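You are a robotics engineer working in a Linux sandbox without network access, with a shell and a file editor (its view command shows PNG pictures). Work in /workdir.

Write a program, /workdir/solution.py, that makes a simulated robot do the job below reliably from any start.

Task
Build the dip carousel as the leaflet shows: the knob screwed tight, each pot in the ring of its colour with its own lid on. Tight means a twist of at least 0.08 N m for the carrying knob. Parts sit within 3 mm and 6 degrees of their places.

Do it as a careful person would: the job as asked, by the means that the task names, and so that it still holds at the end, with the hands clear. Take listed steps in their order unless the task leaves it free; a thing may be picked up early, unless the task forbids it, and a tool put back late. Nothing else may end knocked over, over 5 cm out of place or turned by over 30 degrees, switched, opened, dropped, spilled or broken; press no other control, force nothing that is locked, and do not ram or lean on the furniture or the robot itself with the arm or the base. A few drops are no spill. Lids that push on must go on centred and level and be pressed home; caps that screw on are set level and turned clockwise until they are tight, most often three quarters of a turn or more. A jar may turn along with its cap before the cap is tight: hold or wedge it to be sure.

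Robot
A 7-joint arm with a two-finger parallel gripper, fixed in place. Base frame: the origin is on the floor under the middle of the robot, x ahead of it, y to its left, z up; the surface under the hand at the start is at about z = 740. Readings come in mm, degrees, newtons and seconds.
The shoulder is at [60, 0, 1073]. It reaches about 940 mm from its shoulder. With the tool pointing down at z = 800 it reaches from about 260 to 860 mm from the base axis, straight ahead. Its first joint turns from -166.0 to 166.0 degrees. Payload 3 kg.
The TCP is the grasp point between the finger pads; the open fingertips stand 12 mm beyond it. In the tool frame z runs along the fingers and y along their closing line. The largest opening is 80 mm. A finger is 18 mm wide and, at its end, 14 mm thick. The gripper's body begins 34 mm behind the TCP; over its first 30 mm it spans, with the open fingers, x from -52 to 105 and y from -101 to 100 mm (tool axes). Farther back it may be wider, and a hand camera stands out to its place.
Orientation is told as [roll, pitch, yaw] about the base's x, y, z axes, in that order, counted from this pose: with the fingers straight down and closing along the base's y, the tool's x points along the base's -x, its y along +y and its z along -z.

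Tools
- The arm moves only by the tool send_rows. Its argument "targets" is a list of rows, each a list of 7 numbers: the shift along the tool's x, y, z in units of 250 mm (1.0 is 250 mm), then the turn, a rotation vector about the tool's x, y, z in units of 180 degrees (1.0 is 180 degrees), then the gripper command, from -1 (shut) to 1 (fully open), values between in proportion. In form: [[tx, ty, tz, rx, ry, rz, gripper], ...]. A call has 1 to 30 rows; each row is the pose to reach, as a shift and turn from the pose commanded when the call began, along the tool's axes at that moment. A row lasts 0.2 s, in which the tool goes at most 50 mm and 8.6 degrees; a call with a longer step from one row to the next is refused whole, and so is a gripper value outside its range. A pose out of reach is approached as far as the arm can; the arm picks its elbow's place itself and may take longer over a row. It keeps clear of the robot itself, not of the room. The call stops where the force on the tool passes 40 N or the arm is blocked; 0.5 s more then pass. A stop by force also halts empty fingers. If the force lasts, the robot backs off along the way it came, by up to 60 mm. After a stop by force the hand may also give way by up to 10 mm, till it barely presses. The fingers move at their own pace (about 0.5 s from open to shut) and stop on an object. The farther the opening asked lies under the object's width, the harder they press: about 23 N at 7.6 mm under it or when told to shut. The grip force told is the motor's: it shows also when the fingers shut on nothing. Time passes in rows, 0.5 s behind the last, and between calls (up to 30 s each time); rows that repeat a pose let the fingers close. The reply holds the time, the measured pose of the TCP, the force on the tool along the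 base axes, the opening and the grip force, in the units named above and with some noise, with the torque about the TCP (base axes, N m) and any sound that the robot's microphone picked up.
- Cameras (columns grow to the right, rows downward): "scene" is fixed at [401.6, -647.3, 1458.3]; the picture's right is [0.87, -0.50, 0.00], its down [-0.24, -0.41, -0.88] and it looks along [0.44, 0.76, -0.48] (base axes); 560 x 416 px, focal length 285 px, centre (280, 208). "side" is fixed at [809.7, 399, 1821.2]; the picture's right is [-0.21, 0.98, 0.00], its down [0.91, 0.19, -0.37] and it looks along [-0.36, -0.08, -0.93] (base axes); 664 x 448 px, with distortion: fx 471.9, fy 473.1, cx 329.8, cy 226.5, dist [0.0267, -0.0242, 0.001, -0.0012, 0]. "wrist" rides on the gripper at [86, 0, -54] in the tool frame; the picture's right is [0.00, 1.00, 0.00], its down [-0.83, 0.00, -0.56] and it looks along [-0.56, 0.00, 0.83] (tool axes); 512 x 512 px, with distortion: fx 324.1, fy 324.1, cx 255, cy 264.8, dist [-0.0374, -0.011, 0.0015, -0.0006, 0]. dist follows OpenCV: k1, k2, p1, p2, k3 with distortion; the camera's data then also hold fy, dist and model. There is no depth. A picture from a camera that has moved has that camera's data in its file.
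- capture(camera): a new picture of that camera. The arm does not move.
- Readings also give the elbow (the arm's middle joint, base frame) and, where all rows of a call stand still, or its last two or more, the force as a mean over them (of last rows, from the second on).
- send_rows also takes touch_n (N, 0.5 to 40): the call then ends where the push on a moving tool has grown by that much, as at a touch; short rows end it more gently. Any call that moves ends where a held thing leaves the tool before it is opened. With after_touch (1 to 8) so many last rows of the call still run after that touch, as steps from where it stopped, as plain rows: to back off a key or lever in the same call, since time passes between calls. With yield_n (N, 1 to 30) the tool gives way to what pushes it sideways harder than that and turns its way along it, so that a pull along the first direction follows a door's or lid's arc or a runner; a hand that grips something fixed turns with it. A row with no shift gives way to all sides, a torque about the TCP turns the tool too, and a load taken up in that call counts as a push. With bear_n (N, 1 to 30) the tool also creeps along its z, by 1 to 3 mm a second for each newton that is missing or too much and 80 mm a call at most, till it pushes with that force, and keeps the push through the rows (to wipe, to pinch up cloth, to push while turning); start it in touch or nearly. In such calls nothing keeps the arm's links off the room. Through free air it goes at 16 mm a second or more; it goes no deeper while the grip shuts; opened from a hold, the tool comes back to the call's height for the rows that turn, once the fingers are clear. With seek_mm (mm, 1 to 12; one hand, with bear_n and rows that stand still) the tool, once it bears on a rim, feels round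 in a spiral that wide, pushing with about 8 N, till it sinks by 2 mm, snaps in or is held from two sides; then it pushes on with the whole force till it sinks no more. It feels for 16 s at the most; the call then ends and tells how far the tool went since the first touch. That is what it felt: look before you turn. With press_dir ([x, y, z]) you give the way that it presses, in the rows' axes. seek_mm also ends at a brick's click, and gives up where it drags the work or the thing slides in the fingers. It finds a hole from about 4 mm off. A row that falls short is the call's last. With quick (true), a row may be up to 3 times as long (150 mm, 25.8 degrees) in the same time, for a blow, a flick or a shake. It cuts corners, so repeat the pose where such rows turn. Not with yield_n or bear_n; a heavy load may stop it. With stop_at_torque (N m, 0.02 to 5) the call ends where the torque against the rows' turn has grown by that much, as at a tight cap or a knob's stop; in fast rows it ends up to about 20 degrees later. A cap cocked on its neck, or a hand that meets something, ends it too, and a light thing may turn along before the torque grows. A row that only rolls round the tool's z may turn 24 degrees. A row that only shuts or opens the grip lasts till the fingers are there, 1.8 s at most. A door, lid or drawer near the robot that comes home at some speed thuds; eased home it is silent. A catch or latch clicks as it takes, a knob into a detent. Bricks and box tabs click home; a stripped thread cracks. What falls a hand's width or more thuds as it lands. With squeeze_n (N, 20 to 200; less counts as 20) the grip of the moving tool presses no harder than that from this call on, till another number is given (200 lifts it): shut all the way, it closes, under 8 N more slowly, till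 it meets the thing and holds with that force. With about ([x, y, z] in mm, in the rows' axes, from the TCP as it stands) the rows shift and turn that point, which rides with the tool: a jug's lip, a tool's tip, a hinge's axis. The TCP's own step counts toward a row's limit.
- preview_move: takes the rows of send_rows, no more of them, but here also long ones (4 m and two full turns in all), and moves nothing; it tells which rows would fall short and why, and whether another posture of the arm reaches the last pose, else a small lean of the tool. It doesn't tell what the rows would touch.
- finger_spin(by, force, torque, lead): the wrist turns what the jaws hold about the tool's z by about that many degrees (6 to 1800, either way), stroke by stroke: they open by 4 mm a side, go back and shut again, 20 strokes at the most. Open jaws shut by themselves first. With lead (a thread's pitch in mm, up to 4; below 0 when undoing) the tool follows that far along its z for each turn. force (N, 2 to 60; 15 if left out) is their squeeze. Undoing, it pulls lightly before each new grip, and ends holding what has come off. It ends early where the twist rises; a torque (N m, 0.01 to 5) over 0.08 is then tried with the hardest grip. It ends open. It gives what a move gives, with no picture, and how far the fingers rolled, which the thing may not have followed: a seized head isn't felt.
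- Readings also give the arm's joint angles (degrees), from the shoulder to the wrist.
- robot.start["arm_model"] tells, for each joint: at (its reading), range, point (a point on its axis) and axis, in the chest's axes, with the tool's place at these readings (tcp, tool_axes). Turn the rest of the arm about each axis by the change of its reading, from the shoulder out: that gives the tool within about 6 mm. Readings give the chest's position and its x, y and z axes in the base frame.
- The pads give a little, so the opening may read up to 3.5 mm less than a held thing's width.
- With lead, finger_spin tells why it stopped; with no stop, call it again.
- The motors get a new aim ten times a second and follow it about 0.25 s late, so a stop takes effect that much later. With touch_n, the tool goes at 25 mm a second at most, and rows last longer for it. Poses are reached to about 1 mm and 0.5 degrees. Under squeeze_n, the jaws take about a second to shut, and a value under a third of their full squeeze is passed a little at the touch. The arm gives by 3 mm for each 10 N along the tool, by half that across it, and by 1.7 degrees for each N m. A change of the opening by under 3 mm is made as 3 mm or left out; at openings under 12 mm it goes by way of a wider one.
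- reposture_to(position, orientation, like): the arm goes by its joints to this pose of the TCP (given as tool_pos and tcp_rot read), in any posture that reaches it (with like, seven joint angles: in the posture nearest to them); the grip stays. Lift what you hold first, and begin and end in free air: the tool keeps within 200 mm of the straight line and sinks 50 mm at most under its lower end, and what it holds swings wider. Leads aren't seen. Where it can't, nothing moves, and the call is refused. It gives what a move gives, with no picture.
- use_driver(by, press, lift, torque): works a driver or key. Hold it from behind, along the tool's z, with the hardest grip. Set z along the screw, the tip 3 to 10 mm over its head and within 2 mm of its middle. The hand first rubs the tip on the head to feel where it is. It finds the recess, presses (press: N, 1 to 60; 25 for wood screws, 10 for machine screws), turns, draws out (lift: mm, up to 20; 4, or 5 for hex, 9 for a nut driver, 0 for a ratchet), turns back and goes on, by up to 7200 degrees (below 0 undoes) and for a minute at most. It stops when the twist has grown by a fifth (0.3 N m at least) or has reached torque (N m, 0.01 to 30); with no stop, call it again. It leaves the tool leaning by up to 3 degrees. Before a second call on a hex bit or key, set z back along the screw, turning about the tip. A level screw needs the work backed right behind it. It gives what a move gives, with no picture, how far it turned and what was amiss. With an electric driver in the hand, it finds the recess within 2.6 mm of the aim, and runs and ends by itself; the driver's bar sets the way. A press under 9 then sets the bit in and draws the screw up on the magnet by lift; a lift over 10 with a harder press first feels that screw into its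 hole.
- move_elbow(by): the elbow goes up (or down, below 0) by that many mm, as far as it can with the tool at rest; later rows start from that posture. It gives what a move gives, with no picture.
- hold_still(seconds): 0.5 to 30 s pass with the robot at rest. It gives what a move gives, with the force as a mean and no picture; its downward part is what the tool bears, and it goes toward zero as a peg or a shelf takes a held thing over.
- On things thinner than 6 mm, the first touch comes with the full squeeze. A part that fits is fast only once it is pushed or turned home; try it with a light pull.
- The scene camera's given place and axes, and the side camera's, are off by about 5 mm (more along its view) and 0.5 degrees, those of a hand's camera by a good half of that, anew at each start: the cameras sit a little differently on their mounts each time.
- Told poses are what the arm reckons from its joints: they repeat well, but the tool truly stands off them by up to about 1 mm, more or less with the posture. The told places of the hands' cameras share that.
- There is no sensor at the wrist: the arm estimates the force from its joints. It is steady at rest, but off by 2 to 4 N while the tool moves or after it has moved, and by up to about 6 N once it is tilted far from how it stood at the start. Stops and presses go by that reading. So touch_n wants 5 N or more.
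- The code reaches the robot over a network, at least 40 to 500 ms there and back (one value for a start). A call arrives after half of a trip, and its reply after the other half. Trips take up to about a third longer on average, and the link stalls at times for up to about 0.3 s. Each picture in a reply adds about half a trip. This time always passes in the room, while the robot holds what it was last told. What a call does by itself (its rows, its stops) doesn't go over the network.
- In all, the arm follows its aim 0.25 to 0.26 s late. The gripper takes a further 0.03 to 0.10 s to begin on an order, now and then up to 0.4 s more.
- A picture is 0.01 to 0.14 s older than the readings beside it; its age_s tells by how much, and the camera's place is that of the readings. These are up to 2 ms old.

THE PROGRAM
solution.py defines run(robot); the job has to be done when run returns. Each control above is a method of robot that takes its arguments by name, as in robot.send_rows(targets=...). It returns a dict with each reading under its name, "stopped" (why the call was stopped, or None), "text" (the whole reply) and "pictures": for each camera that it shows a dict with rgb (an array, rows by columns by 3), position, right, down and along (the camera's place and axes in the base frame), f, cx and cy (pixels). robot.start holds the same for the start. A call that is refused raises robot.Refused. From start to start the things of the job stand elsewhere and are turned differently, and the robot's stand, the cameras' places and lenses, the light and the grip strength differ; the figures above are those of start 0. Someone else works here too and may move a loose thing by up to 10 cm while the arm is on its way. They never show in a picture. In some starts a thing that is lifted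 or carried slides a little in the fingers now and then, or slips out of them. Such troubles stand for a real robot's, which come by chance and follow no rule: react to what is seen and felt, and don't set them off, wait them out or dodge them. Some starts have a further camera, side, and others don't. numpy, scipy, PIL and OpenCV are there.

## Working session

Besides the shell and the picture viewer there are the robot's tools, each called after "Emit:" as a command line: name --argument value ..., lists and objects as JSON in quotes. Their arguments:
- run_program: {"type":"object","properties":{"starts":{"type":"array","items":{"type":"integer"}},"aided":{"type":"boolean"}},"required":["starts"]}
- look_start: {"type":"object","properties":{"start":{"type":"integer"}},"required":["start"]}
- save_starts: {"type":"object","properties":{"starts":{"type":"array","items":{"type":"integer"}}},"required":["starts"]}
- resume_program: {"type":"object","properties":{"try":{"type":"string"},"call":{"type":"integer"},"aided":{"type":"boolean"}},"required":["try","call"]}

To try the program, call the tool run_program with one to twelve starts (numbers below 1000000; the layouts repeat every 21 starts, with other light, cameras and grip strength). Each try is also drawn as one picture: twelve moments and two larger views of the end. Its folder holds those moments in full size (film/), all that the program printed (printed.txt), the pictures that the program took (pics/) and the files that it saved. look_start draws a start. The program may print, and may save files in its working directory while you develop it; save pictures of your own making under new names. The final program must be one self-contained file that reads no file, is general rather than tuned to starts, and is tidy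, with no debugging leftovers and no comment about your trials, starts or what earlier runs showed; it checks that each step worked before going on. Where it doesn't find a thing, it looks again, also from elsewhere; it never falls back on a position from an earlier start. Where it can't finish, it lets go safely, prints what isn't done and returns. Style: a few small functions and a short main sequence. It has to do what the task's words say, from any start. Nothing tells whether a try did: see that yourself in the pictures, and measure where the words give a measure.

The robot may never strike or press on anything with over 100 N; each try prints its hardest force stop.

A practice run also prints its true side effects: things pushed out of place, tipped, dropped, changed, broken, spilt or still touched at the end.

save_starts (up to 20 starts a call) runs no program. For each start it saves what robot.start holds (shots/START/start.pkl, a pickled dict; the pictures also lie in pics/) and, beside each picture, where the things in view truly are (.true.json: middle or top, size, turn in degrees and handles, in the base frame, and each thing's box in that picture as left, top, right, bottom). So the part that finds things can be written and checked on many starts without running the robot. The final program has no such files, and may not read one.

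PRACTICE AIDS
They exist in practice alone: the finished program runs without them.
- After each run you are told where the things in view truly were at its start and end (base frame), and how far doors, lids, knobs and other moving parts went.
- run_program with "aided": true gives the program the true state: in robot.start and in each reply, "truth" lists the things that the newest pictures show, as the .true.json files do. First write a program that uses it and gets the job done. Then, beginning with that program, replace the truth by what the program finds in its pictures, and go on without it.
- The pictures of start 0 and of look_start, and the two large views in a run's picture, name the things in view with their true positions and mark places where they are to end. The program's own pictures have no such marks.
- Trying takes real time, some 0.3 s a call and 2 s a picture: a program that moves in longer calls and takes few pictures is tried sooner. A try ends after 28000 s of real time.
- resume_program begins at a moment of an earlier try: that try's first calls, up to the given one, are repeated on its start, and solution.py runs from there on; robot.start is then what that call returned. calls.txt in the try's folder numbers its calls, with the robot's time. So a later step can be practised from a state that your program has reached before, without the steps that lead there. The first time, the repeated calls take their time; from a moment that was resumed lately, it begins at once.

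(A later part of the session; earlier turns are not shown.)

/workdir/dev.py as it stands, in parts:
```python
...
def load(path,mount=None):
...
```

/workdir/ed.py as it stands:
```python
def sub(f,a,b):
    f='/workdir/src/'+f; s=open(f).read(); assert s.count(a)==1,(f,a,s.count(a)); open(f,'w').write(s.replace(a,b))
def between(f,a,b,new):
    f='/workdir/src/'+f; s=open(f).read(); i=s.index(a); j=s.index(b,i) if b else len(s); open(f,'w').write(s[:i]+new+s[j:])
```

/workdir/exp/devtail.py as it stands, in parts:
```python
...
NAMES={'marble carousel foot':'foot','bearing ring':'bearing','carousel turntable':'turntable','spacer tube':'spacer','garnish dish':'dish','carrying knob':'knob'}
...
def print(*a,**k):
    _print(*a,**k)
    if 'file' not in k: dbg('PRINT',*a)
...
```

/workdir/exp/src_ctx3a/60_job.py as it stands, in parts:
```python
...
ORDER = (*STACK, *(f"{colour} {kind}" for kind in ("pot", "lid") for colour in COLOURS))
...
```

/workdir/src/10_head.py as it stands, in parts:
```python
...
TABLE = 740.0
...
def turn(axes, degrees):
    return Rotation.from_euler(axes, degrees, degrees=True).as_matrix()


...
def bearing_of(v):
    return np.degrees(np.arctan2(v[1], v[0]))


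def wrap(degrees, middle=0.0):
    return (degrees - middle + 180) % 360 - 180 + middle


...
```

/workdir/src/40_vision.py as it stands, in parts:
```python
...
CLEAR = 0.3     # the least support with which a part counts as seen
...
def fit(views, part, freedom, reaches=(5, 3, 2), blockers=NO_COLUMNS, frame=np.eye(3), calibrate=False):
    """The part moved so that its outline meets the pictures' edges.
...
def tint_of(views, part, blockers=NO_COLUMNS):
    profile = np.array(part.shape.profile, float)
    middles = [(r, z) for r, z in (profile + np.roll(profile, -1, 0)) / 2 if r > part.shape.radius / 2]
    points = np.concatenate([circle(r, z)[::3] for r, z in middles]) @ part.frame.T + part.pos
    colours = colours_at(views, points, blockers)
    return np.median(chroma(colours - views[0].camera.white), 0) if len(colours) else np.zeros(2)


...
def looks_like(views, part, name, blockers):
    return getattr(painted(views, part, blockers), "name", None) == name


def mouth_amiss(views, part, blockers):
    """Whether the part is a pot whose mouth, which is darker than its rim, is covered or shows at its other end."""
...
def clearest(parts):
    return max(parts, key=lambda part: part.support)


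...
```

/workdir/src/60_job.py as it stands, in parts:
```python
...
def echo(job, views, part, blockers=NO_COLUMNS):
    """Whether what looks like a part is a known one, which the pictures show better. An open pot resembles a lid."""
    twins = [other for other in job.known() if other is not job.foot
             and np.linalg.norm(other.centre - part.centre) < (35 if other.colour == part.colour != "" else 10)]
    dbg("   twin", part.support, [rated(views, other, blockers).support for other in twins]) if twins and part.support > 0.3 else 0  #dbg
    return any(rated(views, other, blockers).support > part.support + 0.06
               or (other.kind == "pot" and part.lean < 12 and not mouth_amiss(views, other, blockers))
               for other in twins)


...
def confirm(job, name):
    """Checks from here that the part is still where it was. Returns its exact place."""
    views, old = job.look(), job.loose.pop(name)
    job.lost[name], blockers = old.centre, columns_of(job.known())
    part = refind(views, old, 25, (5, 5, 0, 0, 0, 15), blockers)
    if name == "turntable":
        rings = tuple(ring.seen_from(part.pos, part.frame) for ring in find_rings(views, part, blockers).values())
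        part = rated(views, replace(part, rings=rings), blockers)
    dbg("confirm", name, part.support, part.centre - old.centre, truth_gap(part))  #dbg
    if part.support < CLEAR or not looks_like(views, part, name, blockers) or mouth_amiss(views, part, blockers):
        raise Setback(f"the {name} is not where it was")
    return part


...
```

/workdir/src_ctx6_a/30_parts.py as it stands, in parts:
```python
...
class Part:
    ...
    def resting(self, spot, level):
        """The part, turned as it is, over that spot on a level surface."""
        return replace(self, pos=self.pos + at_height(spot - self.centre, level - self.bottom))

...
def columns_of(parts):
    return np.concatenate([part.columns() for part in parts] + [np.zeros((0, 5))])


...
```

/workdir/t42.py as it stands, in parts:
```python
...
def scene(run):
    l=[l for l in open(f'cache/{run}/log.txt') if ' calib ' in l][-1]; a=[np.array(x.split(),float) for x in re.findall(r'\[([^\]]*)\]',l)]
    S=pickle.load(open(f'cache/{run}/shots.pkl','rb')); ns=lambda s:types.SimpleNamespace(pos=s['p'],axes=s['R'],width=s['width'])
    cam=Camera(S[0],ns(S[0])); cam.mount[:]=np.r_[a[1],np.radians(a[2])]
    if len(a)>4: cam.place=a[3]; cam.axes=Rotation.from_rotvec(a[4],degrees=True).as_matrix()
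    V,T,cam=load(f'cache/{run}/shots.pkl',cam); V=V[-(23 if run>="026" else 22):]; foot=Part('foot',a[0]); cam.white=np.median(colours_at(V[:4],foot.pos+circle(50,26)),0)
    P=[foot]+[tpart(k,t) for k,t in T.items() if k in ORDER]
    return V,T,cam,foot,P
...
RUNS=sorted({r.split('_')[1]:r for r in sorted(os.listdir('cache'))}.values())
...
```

```bash
cd /workdir && python - <<'E'
from ed import *
sub('60_job.py','''               or (other.kind == "pot" and part.lean < 12 and not mouth_amiss(views, other, blockers))
''','''               or (other.kind == "pot" and np.linalg.norm((other.pos - part.centre)[:2]) < 12
                   and not mouth_amiss(views, other, blockers))
''')
sub('60_job.py','''    if part.support < CLEAR or not looks_like(views, part, name, blockers) or mouth_amiss(views, part, blockers):
''','''    same = looks_like(views, part, name, blockers) or (part.support > 0.5 and not part.colour)
    if part.support < CLEAR or not same or mouth_amiss(views, part, blockers):
''')
E
cat > t47.py <<'E'
import pickle,glob,re,numpy as np
for f in sorted(glob.glob('runs/0*/shots.pkl')):
    if f[5:8] not in ('020','021','022','026'): continue
    S=pickle.load(open(f,'rb')); L=open(f.replace('shots.pkl','log.txt')).read().split('\n')
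    picks=[(int(l.split()[0][1:]),l.split(' pick ')[1].split(' yaw')[0]) for l in L if ' pick ' in l]
    grips=[int(l.split()[0][1:]) for l in L if ' grip ' in l]
    last={}
    from dev import NAMES
    for s in S:
        for t in s.get('truth') or []:
            n=NAMES.get(t['name'],t['name']); c=np.array(t['centre'])
            if n in last and np.linalg.norm(c-last[n][0])>12:
                cur=[p for k,p in picks if k<=s['n']]
                gripped=any(last[n][1]<=g<=s['n'] and [p for k,p in picks if k<=g][-1]==n for g in grips) or (cur and cur[-1]==n and last[n][0][2]>790)
                if not gripped: print(f[5:-10],n,(c-last[n][0]).round(),'between calls',last[n][1],s['n'],'picks',[(k,p) for k,p in picks if last[n][1]-3<=k<=s['n']][-3:])
            last[n]=(c,s['n'])
E
python t47.py | cut -c1-200
```

```text
020_start63 dish [71. -9.  0.] between calls 106 109 picks [(106, 'dish')]
020_start64 juice cup [187. 709. 156.] between calls 54 61 picks []
020_start64 juice cup [ -88.  155. -156.] between calls 61 71 picks [(71, 'bearing')]
020_start64 juice cup [  88. -155.  152.] between calls 74 80 picks [(71, 'bearing')]
020_start64 juice cup [ -88.  153. -152.] between calls 80 108 picks [(108, 'bearing')]
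020_start64 juice cup [  89. -153.  147.] between calls 111 117 picks [(108, 'bearing')]
020_start64 juice cup [ -86.  147. -147.] between calls 117 145 picks [(145, 'bearing')]
020_start64 juice cup [  87. -146.  152.] between calls 148 154 picks [(145, 'bearing')]
020_start64 juice cup [ -89.  153. -152.] between calls 154 182 picks [(182, 'bearing')]
020_start64 juice cup [  88. -154.  152.] between calls 185 191 picks [(182, 'bearing')]
020_start64 juice cup [ -89.  153. -152.] between calls 191 219 picks [(219, 'bearing')]
020_start64 juice cup [  89. -153.  152.] between calls 222 228 picks [(219, 'bearing')]
020_start64 juice cup [ -88.  153. -152.] between calls 228 256 picks [(256, 'bearing')]
020_start64 juice cup [  88. -152.  152.] between calls 259 265 picks [(256, 'bearing')]
020_start64 juice cup [ -89.  153. -152.] between calls 265 293 picks [(293, 'bearing')]
020_start64 juice cup [  89. -153.  152.] between calls 296 302 picks [(293, 'bearing')]
020_start64 juice cup [ -88.  152. -152.] between calls 302 330 picks [(330, 'bearing')]
020_start64 juice cup [  89. -152.  152.] between calls 333 339 picks [(330, 'bearing')]
020_start64 juice cup [ -87.  152. -152.] between calls 339 367 picks [(367, 'bearing')]
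020_start64 juice cup [  86. -153.  152.] between calls 370 376 picks [(367, 'bearing')]
020_start64 juice cup [ -89.  153. -152.] between calls 376 404 picks [(404, 'bearing')]
020_start64 juice cup [  90. -151.  152.] between calls 407 413 picks [(404, 'bearing')]
020_start64 juice cup [ -90.  153. -152.] between calls 413 441 picks [(441, 'bearing')]
020_start64 juice cup [  89. -154.  152.] between calls 444 450 picks [(441, 'bearing')]
020_start64 juice cup [ -88.  153. -152.] between calls 450 478 picks [(478, 'bearing')]
020_start64 juice cup [  88. -154.  152.] between calls 481 487 picks [(478, 'bearing')]
020_start64 juice cup [ -88.  153. -152.] between calls 487 515 picks [(515, 'bearing')]
020_start64 juice cup [  88. -153.  152.] between calls 518 524 picks [(515, 'bearing')]
020_start64 juice cup [ -88.  155. -152.] between calls 524 552 picks [(552, 'bearing')]
020_start64 juice cup [  88. -155.  153.] between calls 555 561 picks [(552, 'bearing')]
020_start64 juice cup [ -86.  152. -153.] between calls 561 589 picks [(589, 'bearing')]
020_start64 juice cup [  86. -151.  152.] between calls 592 598 picks [(589, 'bearing')]
020_start64 juice cup [ -87.  152. -152.] between calls 598 626 picks []
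021_start64 purple pot [ -8. -66.   0.] between calls 253 255 picks [(253, 'purple pot')]
021_start69 red lid [ 26. -48.   0.] between calls 264 267 picks [(264, 'red lid')]
021_start75 turntable [33. 68.  0.] between calls 68 71 picks [(68, 'turntable')]
022_start75 yellow pot [-1. 78.  0.] between calls 182 185 picks [(182, 'yellow pot')]
022_start76 yellow pot [32. 43.  0.] between calls 196 200 picks [(193, 'yellow pot')]
022_start80 turntable [28. 54.  0.] between calls 66 69 picks [(66, 'turntable')]
022_start80 turntable [11. 20.  0.] between calls 69 71 picks [(66, 'turntable')]
026_start86 blue lid [ 7. 76.  0.] between calls 324 326 picks [(324, 'blue lid')]
026_start99 blue pot [ 42. -42.   0.] between calls 293 296 picks [(293, 'blue pot')]
```

```bash
cd /workdir && grep -H "confirm knob" runs/02[26]*/log.txt | cut -c6-130; grep -h "confirm" runs/02[26]*/log.txt | awk '{n=($5=="bearing"||$5=="turntable"||$5=="spacer"||$5=="dish"||$5=="knob")?$5:$6; v=(n==$5)?$6:$7; print n, v}' | sort -k1,1 -k2,2n | awk '{a[$1]=a[$1]" "$2} END{for(k in a) print k, substr(a[k],1,60)}'; grep -B3 -A3 "did not close" runs/026_start91/log.txt | cut -c1-180
```

```text
022_start65/log.txt:#124 p40 t313 confirm knob 0.52 [0.24 0.14 0.00] [-0.66 -0.07 0.00]
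022_start75/log.txt:#125 p40 t305 confirm knob 0.46 [0.21 0.58 0.00] [-0.30 0.79 0.00]
022_start76/log.txt:#125 p40 t318 confirm knob 0.43 [0.55 0.51 0.00] [-0.27 0.72 0.00]
022_start76/log.txt:#136 p41 t353 confirm knob 0.48 [-0.56 -4.05 0.00] [-0.09 0.20 1.00]
022_start77/log.txt:#125 p40 t325 confirm knob 0.42 [-0.70 0.92 0.00] [1.06 -0.98 0.00]
022_start78/log.txt:#132 p40 t316 confirm knob 0.45 [-0.37 0.41 0.00] [-0.50 0.04 0.00]
022_start79/log.txt:#132 p40 t356 confirm knob 0.46 [0.06 0.44 0.00] [0.08 -0.34 0.00]
022_start79/log.txt:#145 p41 t396 confirm knob 0.44 [0.06 4.31 0.00] [0.79 -0.61 1.00]
022_start80/log.txt:#177 p64 t409 confirm knob 0.53 [0.83 0.03 0.00] [1.43 -0.18 0.00]
022_start81/log.txt:#126 p40 t283 confirm knob 0.51 [0.30 0.47 0.00] [-0.61 -0.01 0.00]
022_start81/log.txt:#137 p41 t303 confirm knob 0.49 [-4.28 0.82 0.00] [-0.03 0.44 1.00]
022_start82/log.txt:#127 p40 t293 confirm knob 0.52 [-0.01 0.15 0.00] [-0.01 -0.35 0.00]
022_start83/log.txt:#228 p88 t520 confirm knob 0.39 [0.13 0.95 0.00] [-0.50 0.72 0.00]
022_start83/log.txt:#239 p89 t544 confirm knob 0.46 [-3.39 0.45 0.00] [-0.64 0.05 1.00]
026_start100/log.txt:#131 p41 t314 confirm knob 0.51 [0.02 0.11 0.00] [-0.41 -0.87 0.00]
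026_start100/log.txt:#189 p66 t453 confirm knob 0.54 [0.28 -0.38 0.00] [0.05 -0.94 0.00]
026_start100/log.txt:#200 p67 t475 confirm knob 0.45 [-3.56 0.95 0.00] [0.54 0.04 1.00]
026_start103/log.txt:#129 p41 t292 confirm knob 0.48 [-0.25 -0.91 0.00] [-0.11 -0.37 0.00]
026_start84/log.txt:#130 p41 t306 confirm knob 0.50 [0.60 0.05 0.00] [-0.21 -0.28 0.00]
026_start84/log.txt:#142 p42 t329 confirm knob 0.43 [4.41 2.16 0.00] [-0.32 -0.43 1.00]
026_start86/log.txt:#134 p41 t326 confirm knob 0.50 [0.51 -0.02 0.00] [0.09 -0.40 0.00]
026_start89/log.txt:#129 p41 t334 confirm knob 0.65 [0.32 0.09 0.00] [-0.37 0.37 0.00]
026_start91/log.txt:#189 p66 t445 confirm knob 0.49 [0.29 0.03 0.00] [0.38 0.13 0.00]
026_start94/log.txt:#130 p41 t346 confirm knob 0.36 [0.60 0.31 0.00] [-0.13 -0.37 0.00]
026_start94/log.txt:#141 p42 t382 confirm knob 0.39 [1.22 -2.01 0.00] [-0.02 0.07 1.00]
026_start99/log.txt:#132 p41 t319 confirm knob 0.57 [-0.60 0.26 0.00] [-0.02 0.13 0.00]
026_start99/log.txt:#192 p66 t468 confirm knob 0.51 [-0.15 0.01 0.00] [0.08 0.41 0.00]
026_start99/log.txt:#203 p67 t494 confirm knob 0.72 [3.60 1.57 0.00] [0.06 -0.56 1.00]
spacer  0.38 0.45 0.47 0.47 0.47 0.49 0.49 0.50 0.50 0.52 0.52 0.54
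dish  0.62 0.63 0.64 0.64 0.65 0.66 0.67 0.67 0.68 0.68 0.69 0.69
lid  0.04 0.51 0.51 0.51 0.52 0.52 0.52 0.52 0.52 0.53 0.53 0.54
turntable  0.14 0.28 0.29 0.35 0.36 0.36 0.38 0.41 0.41 0.45 0.45 0.45
pot  0.03 0.04 0.52 0.52 0.53 0.57 0.58 0.58 0.58 0.59 0.59 0.59
bearing  0.58 0.61 0.64 0.64 0.66 0.66 0.67 0.67 0.67 0.67 0.67 0.68
knob  0.36 0.39 0.39 0.42 0.43 0.43 0.44 0.45 0.45 0.46 0.46 0.46
#51 p24 t84 pick bearing yaw-az 47.34 tilt 0 r 581.67
#54 p25 t112 confirm bearing 0.64 [0.20 0.19 0.00] [-0.08 0.39 0.00]
#57 p25 t118 grip 0.00 [0.08 -0.09 -0.20] q [31.80 37.90 9.80 117.50 -13.50 25.40 -38.10] [24.98 -47.33]
#57 p25 t118 PRINT the jaws did not close on the bearing
#57 p25 t118    state [488.00 394.30 753.80] 0.00 [31.80 37.90 9.80 117.50 -13.50 25.40 -38.10] T[462, 443, 747] y139 t0
#64 p27 t133 inspect bearing 0.05 [-0.07 -0.20 -0.14] 0.51 T[462, 443, 747] y139 t0
#94 p41 t180 unwind [18.60 4.40 -51.70 114.20 2.80 88.00 -2.70] [459.10 -248.70 1099.90]
```

```bash
cd /workdir && python - <<'E'
from ed import *
sub('60_job.py','''    same = looks_like(views, part, name, blockers) or (part.support > 0.5 and not part.colour)
    if part.support < CLEAR or not same or mouth_amiss(views, part, blockers):
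''','''    if part.support < CLEAR or (part.colour and not looks_like(views, part, name, blockers)) \\
            or mouth_amiss(views, part, blockers):
''')
E
cat > t48.py <<'E'
from t42 import *
from collections import defaultdict
D=defaultdict(list)
for run in RUNS:
    V,T,cam,foot,P=scene(run)
    for p in P[1:]:
        if p.kind=='knob' and p.lean>45:
            p=clearest(fit(V,replace(p,frame=turn('yz',[90,a])).resting(p.centre,TABLE),(3,3,0,0,0,15)) for a in range(0,360,30))
        else: p=fit(V,p,(3,3,0,0,0,0))
        t=tint_of(V,p,columns_of([foot])); D[p.name].append((wrap(bearing_of(t),120),np.linalg.norm(t),p.support,p.merit))
np.set_printoptions(precision=2,suppress=True,linewidth=200)
for n in ORDER:
    a=np.array(D[n]); print(n.ljust(12),len(a),*[np.percentile(a[:,k],[0,50,100]) for k in range(4)])
E
python t48.py; grep -h "confirm turntable" runs/026*/log.txt | cut -c1-60
```

```text
bearing      29 [208.83 223.9  248.87] [0.03 0.06 0.08] [0.57 0.73 0.79] [191.74 356.54 546.09]
turntable    29 [42.4  43.55 46.46] [0.35 0.4  0.46] [0.58 0.74 0.8 ] [385.56 612.34 830.47]
spacer       29 [199.42 204.48 214.71] [0.05 0.09 0.11] [0.47 0.63 0.73] [ 94.04 219.12 402.65]
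dish         29 [196.13 204.79 213.04] [0.03 0.08 0.11] [0.55 0.63 0.7 ] [293.78 419.57 935.03]
knob         29 [14.16 19.07 21.26] [0.19 0.24 0.29] [0.37 0.48 0.59] [ 47.94 172.11 266.2 ]
red pot      29 [-1.96 -1.16 -0.28] [0.48 0.58 0.79] [0.51 0.62 0.7 ] [135.47 296.77 504.89]
yellow pot   29 [49.02 50.24 54.14] [0.49 0.7  0.86] [0.53 0.68 0.75] [175.54 436.55 710.1 ]
green pot    29 [134.1  138.07 144.33] [0.25 0.32 0.38] [0.49 0.6  0.67] [198.   307.78 471.51]
blue pot     29 [216.49 218.15 220.66] [0.34 0.53 0.61] [0.49 0.61 0.69] [163.74 340.39 607.71]
purple pot   29 [259.15 263.71 266.32] [0.27 0.37 0.44] [0.45 0.59 0.69] [146.01 270.19 498.46]
red lid      29 [-1.75 -0.19  1.78] [0.49 0.65 0.82] [0.53 0.63 0.71] [191.28 266.32 473.83]
yellow lid   29 [49.02 50.99 58.01] [0.62 0.83 0.89] [0.5  0.67 0.72] [209.4  422.84 531.38]
green lid    29 [128.62 133.48 138.92] [0.23 0.33 0.39] [0.48 0.6  0.67] [144.02 230.97 449.57]
blue lid     29 [215.87 219.12 222.78] [0.47 0.54 0.67] [0.43 0.6  0.71] [115.57 247.5  399.05]
purple lid   29 [263.23 266.83 268.58] [0.34 0.39 0.49] [0.48 0.6  0.69] [129.61 223.85 372.88]
#73 p29 t153 confirm turntable 0.63 [1.18 -0.16 0.00] [0.65 
#73 p29 t152 confirm turntable 0.66 [-0.38 -0.01 0.00] [0.10
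#73 p29 t156 confirm turntable 0.66 [0.44 0.75 0.00] [0.25 -
#73 p29 t163 confirm turntable 0.66 [-0.51 0.32 0.00] [0.24 
#74 p29 t175 confirm turntable 0.54 [0.62 0.28 0.00] [-0.45 
#135 p54 t301 confirm turntable 0.58 [-0.04 0.71 0.00] [-0.0
#74 p29 t182 confirm turntable 0.65 [0.45 0.17 0.00] [-0.01 
#74 p29 t164 confirm turntable 0.58 [-0.56 0.68 0.00] [0.55 
```

```bash
cd /workdir && cat build.sh && ls && wc -l src/*.py && ./build.sh final && wc -l solution.py
```

```text
#!/bin/bash
# ./build.sh dev | final
cd /workdir
if [ "$1" = final ]; then cat src/*.py | grep -v '#dbg$' > solution.py; else cat src/*.py exp/devtail.py > solution.py; fi
python -c "import ast;ast.parse(open('/workdir/solution.py').read())" && wc -l solution.py
build.sh
cache
common.py
dev.py
ed.py
exp
geo.py
geo1.py
mkdrop.sh
mont.py
par.pkl
pics
runs
sh2.py
shots
show.py
solution.py
src
src_ctx5_a
src_ctx6_a
start0
summ.py
t1.py
t10.py
t11.py
t12.py
t13.py
t14.py
t15.py
t16.py
t17.py
t18.py
t19.py
t2.py
t20.py
t21.py
t22.py
t23.py
t24.py
t25.py
t26.py
t27.py
t28.py
t29.py
t3.py
t30.py
t31.py
t32.py
t33.py
t34.py
t35.py
t36.py
t37.py
t38.py
t39.py
t4.py
t40.py
t41.py
t42.py
t43.py
t44.py
t45.py
t46.py
t47.py
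t48.py
t5.py
t6.py
t7.py
t8.py
t9.py
v
   55 src/10_head.py
  160 src/20_arm.py
  196 src/30_parts.py
  379 src/40_vision.py
   65 src/50_room.py
  228 src/55_plan.py
  577 src/60_job.py
 1660 total
1637 solution.py
1637 solution.py
```

```bash
cd /workdir && cat src/10_head.py src/20_arm.py src/30_parts.py
```

```text
"""Builds the dip carousel: bearing, turntable, spacer, dish and knob on the rod, then pots and lids.

Lengths are in mm and angles in degrees. Everything is found with the wrist camera, by fitting
the parts' outlines to the edges in its pictures.
"""
from collections import Counter
from contextlib import suppress
from dataclasses import dataclass, field, replace
from functools import lru_cache
from itertools import combinations_with_replacement, cycle, product

import cv2
import numpy as np
from scipy import ndimage
from scipy.optimize import linear_sum_assignment
from scipy.spatial.transform import Rotation

TABLE = 740.0
LOOKOUT = 1060.0   # the height from which the table is surveyed
UP = np.array([0.0, 0.0, 1.0])


class Setback(Exception):
    """A step did not work out; it may be tried again."""


def turn(axes, degrees):
    return Rotation.from_euler(axes, degrees, degrees=True).as_matrix()


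def unit(v):
    return v / np.maximum(np.linalg.norm(v, axis=-1, keepdims=True), 1e-9)


def heading(degrees):
    return np.array([np.cos(np.radians(degrees)), np.sin(np.radians(degrees)), 0.0])


def bearing_of(v):
    return np.degrees(np.arctan2(v[1], v[0]))


def wrap(degrees, middle=0.0):
    return (degrees - middle + 180) % 360 - 180 + middle


def at_height(point, z):
    return np.array([point[0], point[1], z], float)


def circle(radius, z=0.0):
    angle = np.radians(np.arange(0, 360, 5))
    return np.stack([radius * np.cos(angle), radius * np.sin(angle), 0 * angle + z], 1)


# ---------------------------------------------------------------- the arm

SHOULDER = np.array([60.0, 0.0, 1073.0])
UPPER_ARM, FOREARM, WRIST_BACK, WRIST_ASIDE = 326.6, 392.8, 207.0, 88.0
SHORTEST, LONGEST = 222.0, 714.0   # from the shoulder to the wrist
TOOL_DOWN = np.diag([-1.0, 1.0, -1.0])


def azimuth(point):
    return bearing_of(point - SHOULDER)


def radius_of(point):
    return np.linalg.norm((point - SHOULDER)[:2])


def polar(radius, angle, z):
    return at_height(SHOULDER + radius * heading(angle), z)


@lru_cache(maxsize=4096)
def tool_axes(yaw, tilt):
    return turn("yz", [tilt, yaw]) @ TOOL_DOWN


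@dataclass(frozen=True)
class Pose:
    """A pose of the tool with level jaws; a positive tilt raises the camera's side."""
    pos: np.ndarray
    yaw: float
    tilt: float

    @property
    def axes(self):
        return tool_axes(self.yaw, self.tilt)

    def at(self, z):
        return replace(self, pos=at_height(self.pos, z))

    def raised(self, dz):
        return self.at(self.pos[2] + dz)

    def holding(self, part):
        """The part in the frame of the tool in this pose."""
        return part.seen_from(self.pos, self.axes)

    def posture(self):
        """Estimate, with the elbow up: the wrist's centre, the forearm's direction, the stretch, joints 6 and 7."""
        along = self.axes[:, 2]
        hub = self.pos - WRIST_BACK * along
        forearm, spans = unit(hub - SHOULDER), []
        for _ in range(3):
            aside = -unit(forearm - (forearm @ along) * along)
            wrist = hub + WRIST_ASIDE * aside
            span = np.linalg.norm(wrist - SHOULDER)
            spans.append(span)
            bend = np.arccos(min((FOREARM**2 + span**2 - UPPER_ARM**2) / (2 * FOREARM * span), 1))
            pitch = np.arcsin((wrist[2] - SHOULDER[2]) / span) - bend - np.radians(12.1)
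            forearm = np.cos(pitch) * heading(azimuth(wrist)) + np.sin(pitch) * UP
        joint6 = np.degrees(np.arccos(forearm @ along)) * np.sign(aside @ (SHOULDER - hub))
        return wrist, forearm, spans[0], joint6, wrap(-bearing_of(aside @ self.axes), -45)

    def within_reach(self):
        """The pose, shifted towards or away from the shoulder as far as the arm's length demands."""
        pose, out = self, heading(azimuth(self.pos))
        while pose.posture()[2] > LONGEST:
            pose = replace(pose, pos=pose.pos - 2 * out)
        while pose.posture()[2] < SHORTEST:
            pose = replace(pose, pos=pose.pos + 2 * out)
        return pose

    def unwound(self):
        """The same pose, its yaw counted so that turning to it keeps joint 7 in its range."""
        return replace(self, yaw=wrap(self.yaw, azimuth(self.pos) - self.posture()[4]))


def sweep(start, goal, step=30.0):
    """Poses from start to goal, in an arc round the shoulder."""
    far = max(abs(wrap(goal.yaw - start.yaw)), abs(goal.tilt - start.tilt)) > 12 or \
        np.linalg.norm((goal.pos - start.pos)[:2]) > 50
    goal = goal.unwound() if far else replace(goal, yaw=wrap(goal.yaw, start.yaw))
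    ends = np.array([[radius_of(p.pos), azimuth(p.pos), p.pos[2], p.yaw, p.tilt] for p in (start, goal)])
    change = ends[1] - ends[0]
    length = np.linalg.norm([change[0], np.radians(change[1]) * ends[:, 0].max(), change[2]])
    count = int(max(length / step, np.hypot(*change[3:]) / 6)) + 1
    poses = [Pose(polar(*row[:3]), *row[3:]) for row in np.linspace(*ends, count + 1)[1:]]
    return [pose.within_reach() for pose in poses] if far or length > 60 else poses


class Arm:
    """Moves the tool through poses given in the base frame."""

    def __init__(self, robot):
        self.robot = robot
        self.opening = 80.0
        self.note(robot.start)

    def note(self, reply, aim=None):
        """Takes in a reply. The commanded pose is the last aim, drawn towards the measured pose."""
        self.reply = reply
        self.pos = np.array(reply["tool_pos"], float)
        self.axes = turn("xyz", reply["tcp_rot"]) @ TOOL_DOWN
        self.width = reply["width"]
        pos, self.aim_axes = self.pos, self.axes
        if aim is not None and not reply["stopped"]:
            miss = Rotation.from_matrix(aim.axes.T @ self.axes).as_rotvec()
            if np.linalg.norm(self.pos - aim.pos) < 2.5 and np.linalg.norm(miss) < 0.025:
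                pos = aim.pos + 0.3 * (self.pos - aim.pos)
                self.aim_axes = aim.axes @ Rotation.from_rotvec(0.3 * miss).as_matrix()
        yaw = wrap(bearing_of(self.aim_axes[:, 1]) - 90, azimuth(pos) - reply["joint angles"][6])
        self.pose = Pose(pos, yaw, np.degrees(np.arctan2(self.aim_axes[2, 0], -self.aim_axes[2, 2])))

    def follow(self, poses, **options):
        """Runs through the poses, one row each. Returns False where the arm was stopped or fell short."""
        for first in range(0, len(poses), 24):
            batch = poses[first:first + 24]
            rows = np.array([[*(self.aim_axes.T @ (pose.pos - self.pose.pos) / 250),
                              *(Rotation.from_matrix(self.aim_axes.T @ pose.axes).as_rotvec() / np.pi)] for pose in batch])
            pieces = int(max(np.linalg.norm(rows[0, :3]) / 0.18, np.linalg.norm(rows[0, 3:]) / 0.045)) + 1
            rows = np.r_[np.linspace(0 * rows[0], rows[0], pieces + 1)[1:-1], rows]
            targets = [[*row, self.opening / 40 - 1] for row in rows.tolist()]
            self.note(self.robot.send_rows(targets=targets, **options), batch[-1])
            skew = Rotation.from_matrix(self.axes.T @ batch[-1].axes).magnitude()
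            if self.reply["stopped"] or np.linalg.norm(self.pos - batch[-1].pos) > 6 or skew > 0.05:
                return False
        return True

    def move(self, *goals, step=30.0):
        poses = [self.pose]
        for goal in goals:
            poses += sweep(poses[-1], goal, step)
        if not self.follow(poses[1:] + poses[-1:]):
            raise Setback(f"the arm did not get to its pose ({self.reply['stopped'] or 'out of reach'})")

    def feel(self, goal, force, step=4.0, **options):
        """Moves slowly towards the goal. Returns True where the tool met something on the way."""
        return not self.follow(sweep(self.pose, goal, step), touch_n=force, **options)

    def jaws(self, opening):
        self.opening = float(np.clip(opening, 0, 80))
        self.follow([self.pose] * 2)

    def rise(self, z):
        if self.pos[2] < z - 2:
            self.move(self.pose.at(z))

    def unwind(self):
        """Brings the arm back to its usual posture, high above the table, where it has twisted itself."""
        joints = self.reply["joint angles"]
        if abs(joints[2]) > 45 or abs(joints[4]) > 100:
            with suppress(Setback):
                self.rise(LOOKOUT + 40)
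            angle = azimuth(self.pos)
            dbg("unwind", joints, self.pos)  #dbg
            self.note(self.robot.reposture_to(position=polar(450, angle, LOOKOUT + 40).tolist(),
                                              orientation=[0, 0, wrap(angle + 45)],
                                              like=[angle, -10, 0, 135, 0, 55, -45]))
            dbg("unwound", self.reply["joint angles"], self.pos)  #dbg


# ---------------------------------------------------------------- the parts


@dataclass(frozen=True)
class Shape:
    """A solid of revolution. Heights count from its underside, along its axis."""
    profile: tuple        # corners (radius, height) of its cross-section
    rims: tuple           # the corners that show as edges in a picture
    drums: tuple          # cylinders (radius, from, to) that enclose it
    stances: dict         # the leans in which it can rest, and for each the height at which the jaws take it
    steady: float = 8.0   # the largest lean from which it settles upright

    @property
    def radius(self):
        return max(r for r, _ in self.profile)

    @property
    def height(self):
        return max(z for _, z in self.profile)


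SHAPES = {
    "foot": Shape(((0, 0), (80, 0), (80, 23), (77, 26), (4, 26), (4, 131), (2.8, 132), (0, 132)),
                  (1, 2, 3, 4, 5), ((80, 0, 26), (4, 26, 132)), {}),
    "bearing": Shape(((5, 0), (21.9, 0), (21.9, 14), (5, 14)),
                     (0, 1, 2, 3), ((22, 0, 14),), {0: 14, 90: 7}, 45),
    "turntable": Shape(((5, 0), (103.7, 0), (103.7, 9), (14.9, 9), (14.9, 26), (5, 26)),
                       (1, 2, 3, 4, 5), ((104, 0, 9), (15, 9, 26)), {0: 23}),
    "ring": Shape(((26.5, 0), (30.3, 0), (30.3, 8), (26.5, 8)),
                  (0, 1, 2, 3), ((30.5, 0, 8),), {0: 14}),
    "spacer": Shape(((5, 0), (12.9, 0), (12.9, 50), (5, 50)),
                    (0, 1, 2, 3), ((13, 0, 50),), {0: 42, 90: 38}),
    "dish": Shape(((5, 0), (29.9, 0), (32.9, 14), (29.8, 14), (27, 4.6), (5, 4.6)),
                  (0, 1, 2, 3, 4, 5), ((33, 0, 14),), {0: 14, 180: 7}, 98),
    "knob": Shape(((4.8, 0), (10.8, 0), (10.8, 13.2), (16, 20.9), (16, 34.1), (11.1, 39.1), (0, 39.1), (0, 16),
                   (4.8, 16)), (0, 1, 2, 3, 4, 5), ((11, 0, 13), (16, 13, 39)), {0: 29, 90: 29, 180: 25}),
    "pot": Shape(((0, 0), (24, 0), (24, 44), (21.6, 44), (21.6, 3), (0, 3)),
                 (1, 2, 3), ((24, 0, 44),), {0: 40, 90: 32, 180: 8}, 15),
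    "lid": Shape(((0, 0), (20, 0), (20, 6), (25, 6), (25, 9.2), (7, 14.7), (7, 26.8), (5, 29.4), (0, 29.4)),
                 (1, 3, 4, 5, 7), ((25, 0, 13.5), (7, 13.5, 29.4)), {0: 28, 136: 7.5}, 65),
}
COLOURS = ("red", "yellow", "green", "blue", "purple")
HUES = {"red": 0, "brown": 19, "yellow": 50, "green": 135, "blue": 219, "purple": 264}
FINISHES = {"turntable": ("yellow",), "knob": ("brown",), "pot": COLOURS, "lid": COLOURS}   # the others are grey
RING_CIRCLE = 70.0
STACK = ("bearing", "turntable", "spacer", "dish", "knob")
ORDER = (*STACK, *(f"{colour} {kind}" for kind in ("pot", "lid") for colour in COLOURS))
SEAT_HEIGHTS = {"bearing": 26, "turntable": 40, "spacer": 66, "dish": 116, "knob": 129, "pot": 49.5, "lid": 87.5}
STANCES = [(kind, 0) for kind in SEAT_HEIGHTS] + [("knob", 90)]   # how the parts lie ready for use
ROD_TOP = TABLE + 132
MOUTHS = {"pot": TABLE + 57, "lid": TABLE + 93}   # where these enter their seats; all others enter at the rod's top
TIGHT_KNOB, PITCH = TABLE + 122, 1.25


@dataclass
class Part:
    kind: str
    pos: np.ndarray                                          # the middle of its underside
    frame: np.ndarray = field(default_factory=np.eye(3).copy)
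    colour: str = ""
    rings: tuple = ()                                        # a turntable's rings, in its own frame
    support: float = 0.0                                     # the share of its outline that the pictures show
    evidence: float = 0.0                                    # how much more of it they show than chance would

    @property
    def name(self):
        return f"{self.colour} {self.kind}".strip()

    @property
    def shape(self):
        return SHAPES[self.kind]

    @property
    def merit(self):
        return self.support * self.evidence

    @property
    def axis(self):
        return self.frame[:, 2]

    @property
    def centre(self):
        return self.pos + self.axis * self.shape.height / 2

    @property
    def lean(self):
        return np.degrees(np.arccos(np.clip(self.axis[2], -1, 1)))

    @property
    def stance(self):
        return min(self.shape.stances, key=lambda lean: abs(lean - self.lean))

    @property
    def bottom(self):
        level = np.linalg.norm(self.axis[:2])
        return self.pos[2] + min(z * self.axis[2] - r * level for r, z in self.shape.profile)

    def carried(self, pos, axes):
        """The part in the base frame, where it is given in a frame at pos with these axes."""
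        return replace(self, pos=pos + axes @ self.pos, frame=axes @ self.frame)

    def seen_from(self, pos, axes):
        """The part in a frame at pos with these axes."""
        return replace(self, pos=(self.pos - pos) @ axes, frame=axes.T @ self.frame)

    def turned(self, rotation, centre):
        """The part, turned by a rotation vector and with its middle at centre."""
        frame = Rotation.from_rotvec(rotation).as_matrix() @ self.frame
        return replace(self, pos=centre - frame[:, 2] * self.shape.height / 2, frame=frame)

    def resting(self, spot, level):
        """The part, turned as it is, over that spot on a level surface."""
        return replace(self, pos=self.pos + at_height(spot - self.centre, level - self.bottom))

    def settled(self):
        """The part in the stance that it takes when it is let go; None where that is left to chance."""
        lean = 0 if self.lean <= self.shape.steady else self.stance
        if abs(self.lean - lean) > (10 if lean else self.shape.steady):
            return None
        return replace(self, frame=turn("yz", [lean, bearing_of(self.axis)]), rings=()).resting(self.centre, TABLE)

    def overlaps(self, other):
        apart = np.abs(self.centre - other.centre)
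        return (np.linalg.norm(apart[:2]) < 0.8 * (self.shape.radius + other.shape.radius)
                and self.columns()[0, 3] < other.columns()[0, 4] - 2)

    def columns(self):
        """Upright cylinders (x, y, radius, bottom, top) that enclose the part."""
        level, rise = np.linalg.norm(self.axis[:2]), abs(self.axis[2])
        rows = []
        for radius, low, high in self.shape.drums:
            half = (high - low) / 2
            x, y, z = self.pos + self.axis * (low + half)
            wide = min(np.hypot(radius, half), radius + half * level)
            tall = half * rise + radius * level
            rows.append((x, y, wide, z - tall, z + tall))
        if self.kind == "turntable":
            rows.append((*self.pos[:2], RING_CIRCLE + 30.5, self.pos[2], self.pos[2] + 17))
        return np.array(rows)


def part_named(name):
    colour, _, kind = name.rpartition(" ")
    return Part(kind, np.zeros(3), colour=colour)


def columns_of(parts):
    return np.concatenate([part.columns() for part in parts] + [np.zeros((0, 5))])


def in_solid(profile, radius, z):
    inside = np.zeros(radius.shape, bool)
    for (r0, z0), (r1, z1) in zip(profile, profile[1:] + profile[:1]):
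        if z0 != z1:
            inside ^= ((z0 > z) != (z1 > z)) & (radius < r0 + (z - z0) * (r1 - r0) / (z1 - z0))
    return inside


def outline(part, eye):
    """Points and tangents of the part's rims and flanks, as far as they can be seen from the eye."""
    profile, frame = part.shape.profile, part.frame
    eye = (eye - part.pos) @ frame
    points, tangents = [], []
    for radius, z in (profile[i] for i in part.shape.rims):
        angle = np.linspace(0, 2 * np.pi, int(np.clip(2.5 * radius, 14, 90)), endpoint=False)
        points.append(np.stack([radius * np.cos(angle), radius * np.sin(angle), 0 * angle + z], 1))
        tangents.append(np.stack([-np.sin(angle), np.cos(angle), 0 * angle], 1))
    for (r0, z0), (r1, z1) in zip(profile, profile[1:]):
        if z1 - z0 < 4:
            continue
        cosine = (r0 + (r1 - r0) / (z1 - z0) * (eye[2] - z0)) / max(np.linalg.norm(eye[:2]), 1e-6)
        for side in (-1, 1) if abs(cosine) < 0.8 else ():
            out = heading(bearing_of(eye) + side * np.degrees(np.arccos(cosine)))
            count = int((z1 - z0) / 3)
            edge = out * (r1 - r0) + UP * (z1 - z0)
            points.append(out * r0 + UP * z0 + (np.arange(count)[:, None] + 0.5) / count * edge)
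            tangents.append(np.tile(unit(edge), (count, 1)))
    points, tangents = np.concatenate(points), np.concatenate(tangents)
    rays = points[:, None] + unit(eye - points)[:, None] * np.geomspace(0.8, 100, 24)[:, None]
    seen = ~in_solid(profile, np.hypot(rays[..., 0], rays[..., 1]) + 0.1, rays[..., 2]).any(1)
    pieces = [(points[seen], tangents[seen])] + [outline(ring, eye) for ring in part.rings]
    points, tangents = map(np.concatenate, zip(*pieces))
    return points @ frame.T + part.pos, tangents @ frame.T


def hidden(points, eye, columns):
    """Which points have one of the upright cylinders between them and the eye."""
    rise = np.maximum(eye[2] - points[:, 2:], 1e-6)
    first = np.clip((columns[:, 3] - points[:, 2:]) / rise, 0, 1)
    last = np.clip((columns[:, 4] - 1 - points[:, 2:]) / rise, 0, 1)
    way = (eye - points)[:, None, :2]
    gap = columns[:, :2] - points[:, None, :2]
    nearest = np.clip((gap * way).sum(2) / np.maximum((way * way).sum(2), 1e-6), first, last)
    return ((np.linalg.norm(gap - nearest[..., None] * way, axis=2) < columns[:, 2]) & (last > first)).any(1)
```

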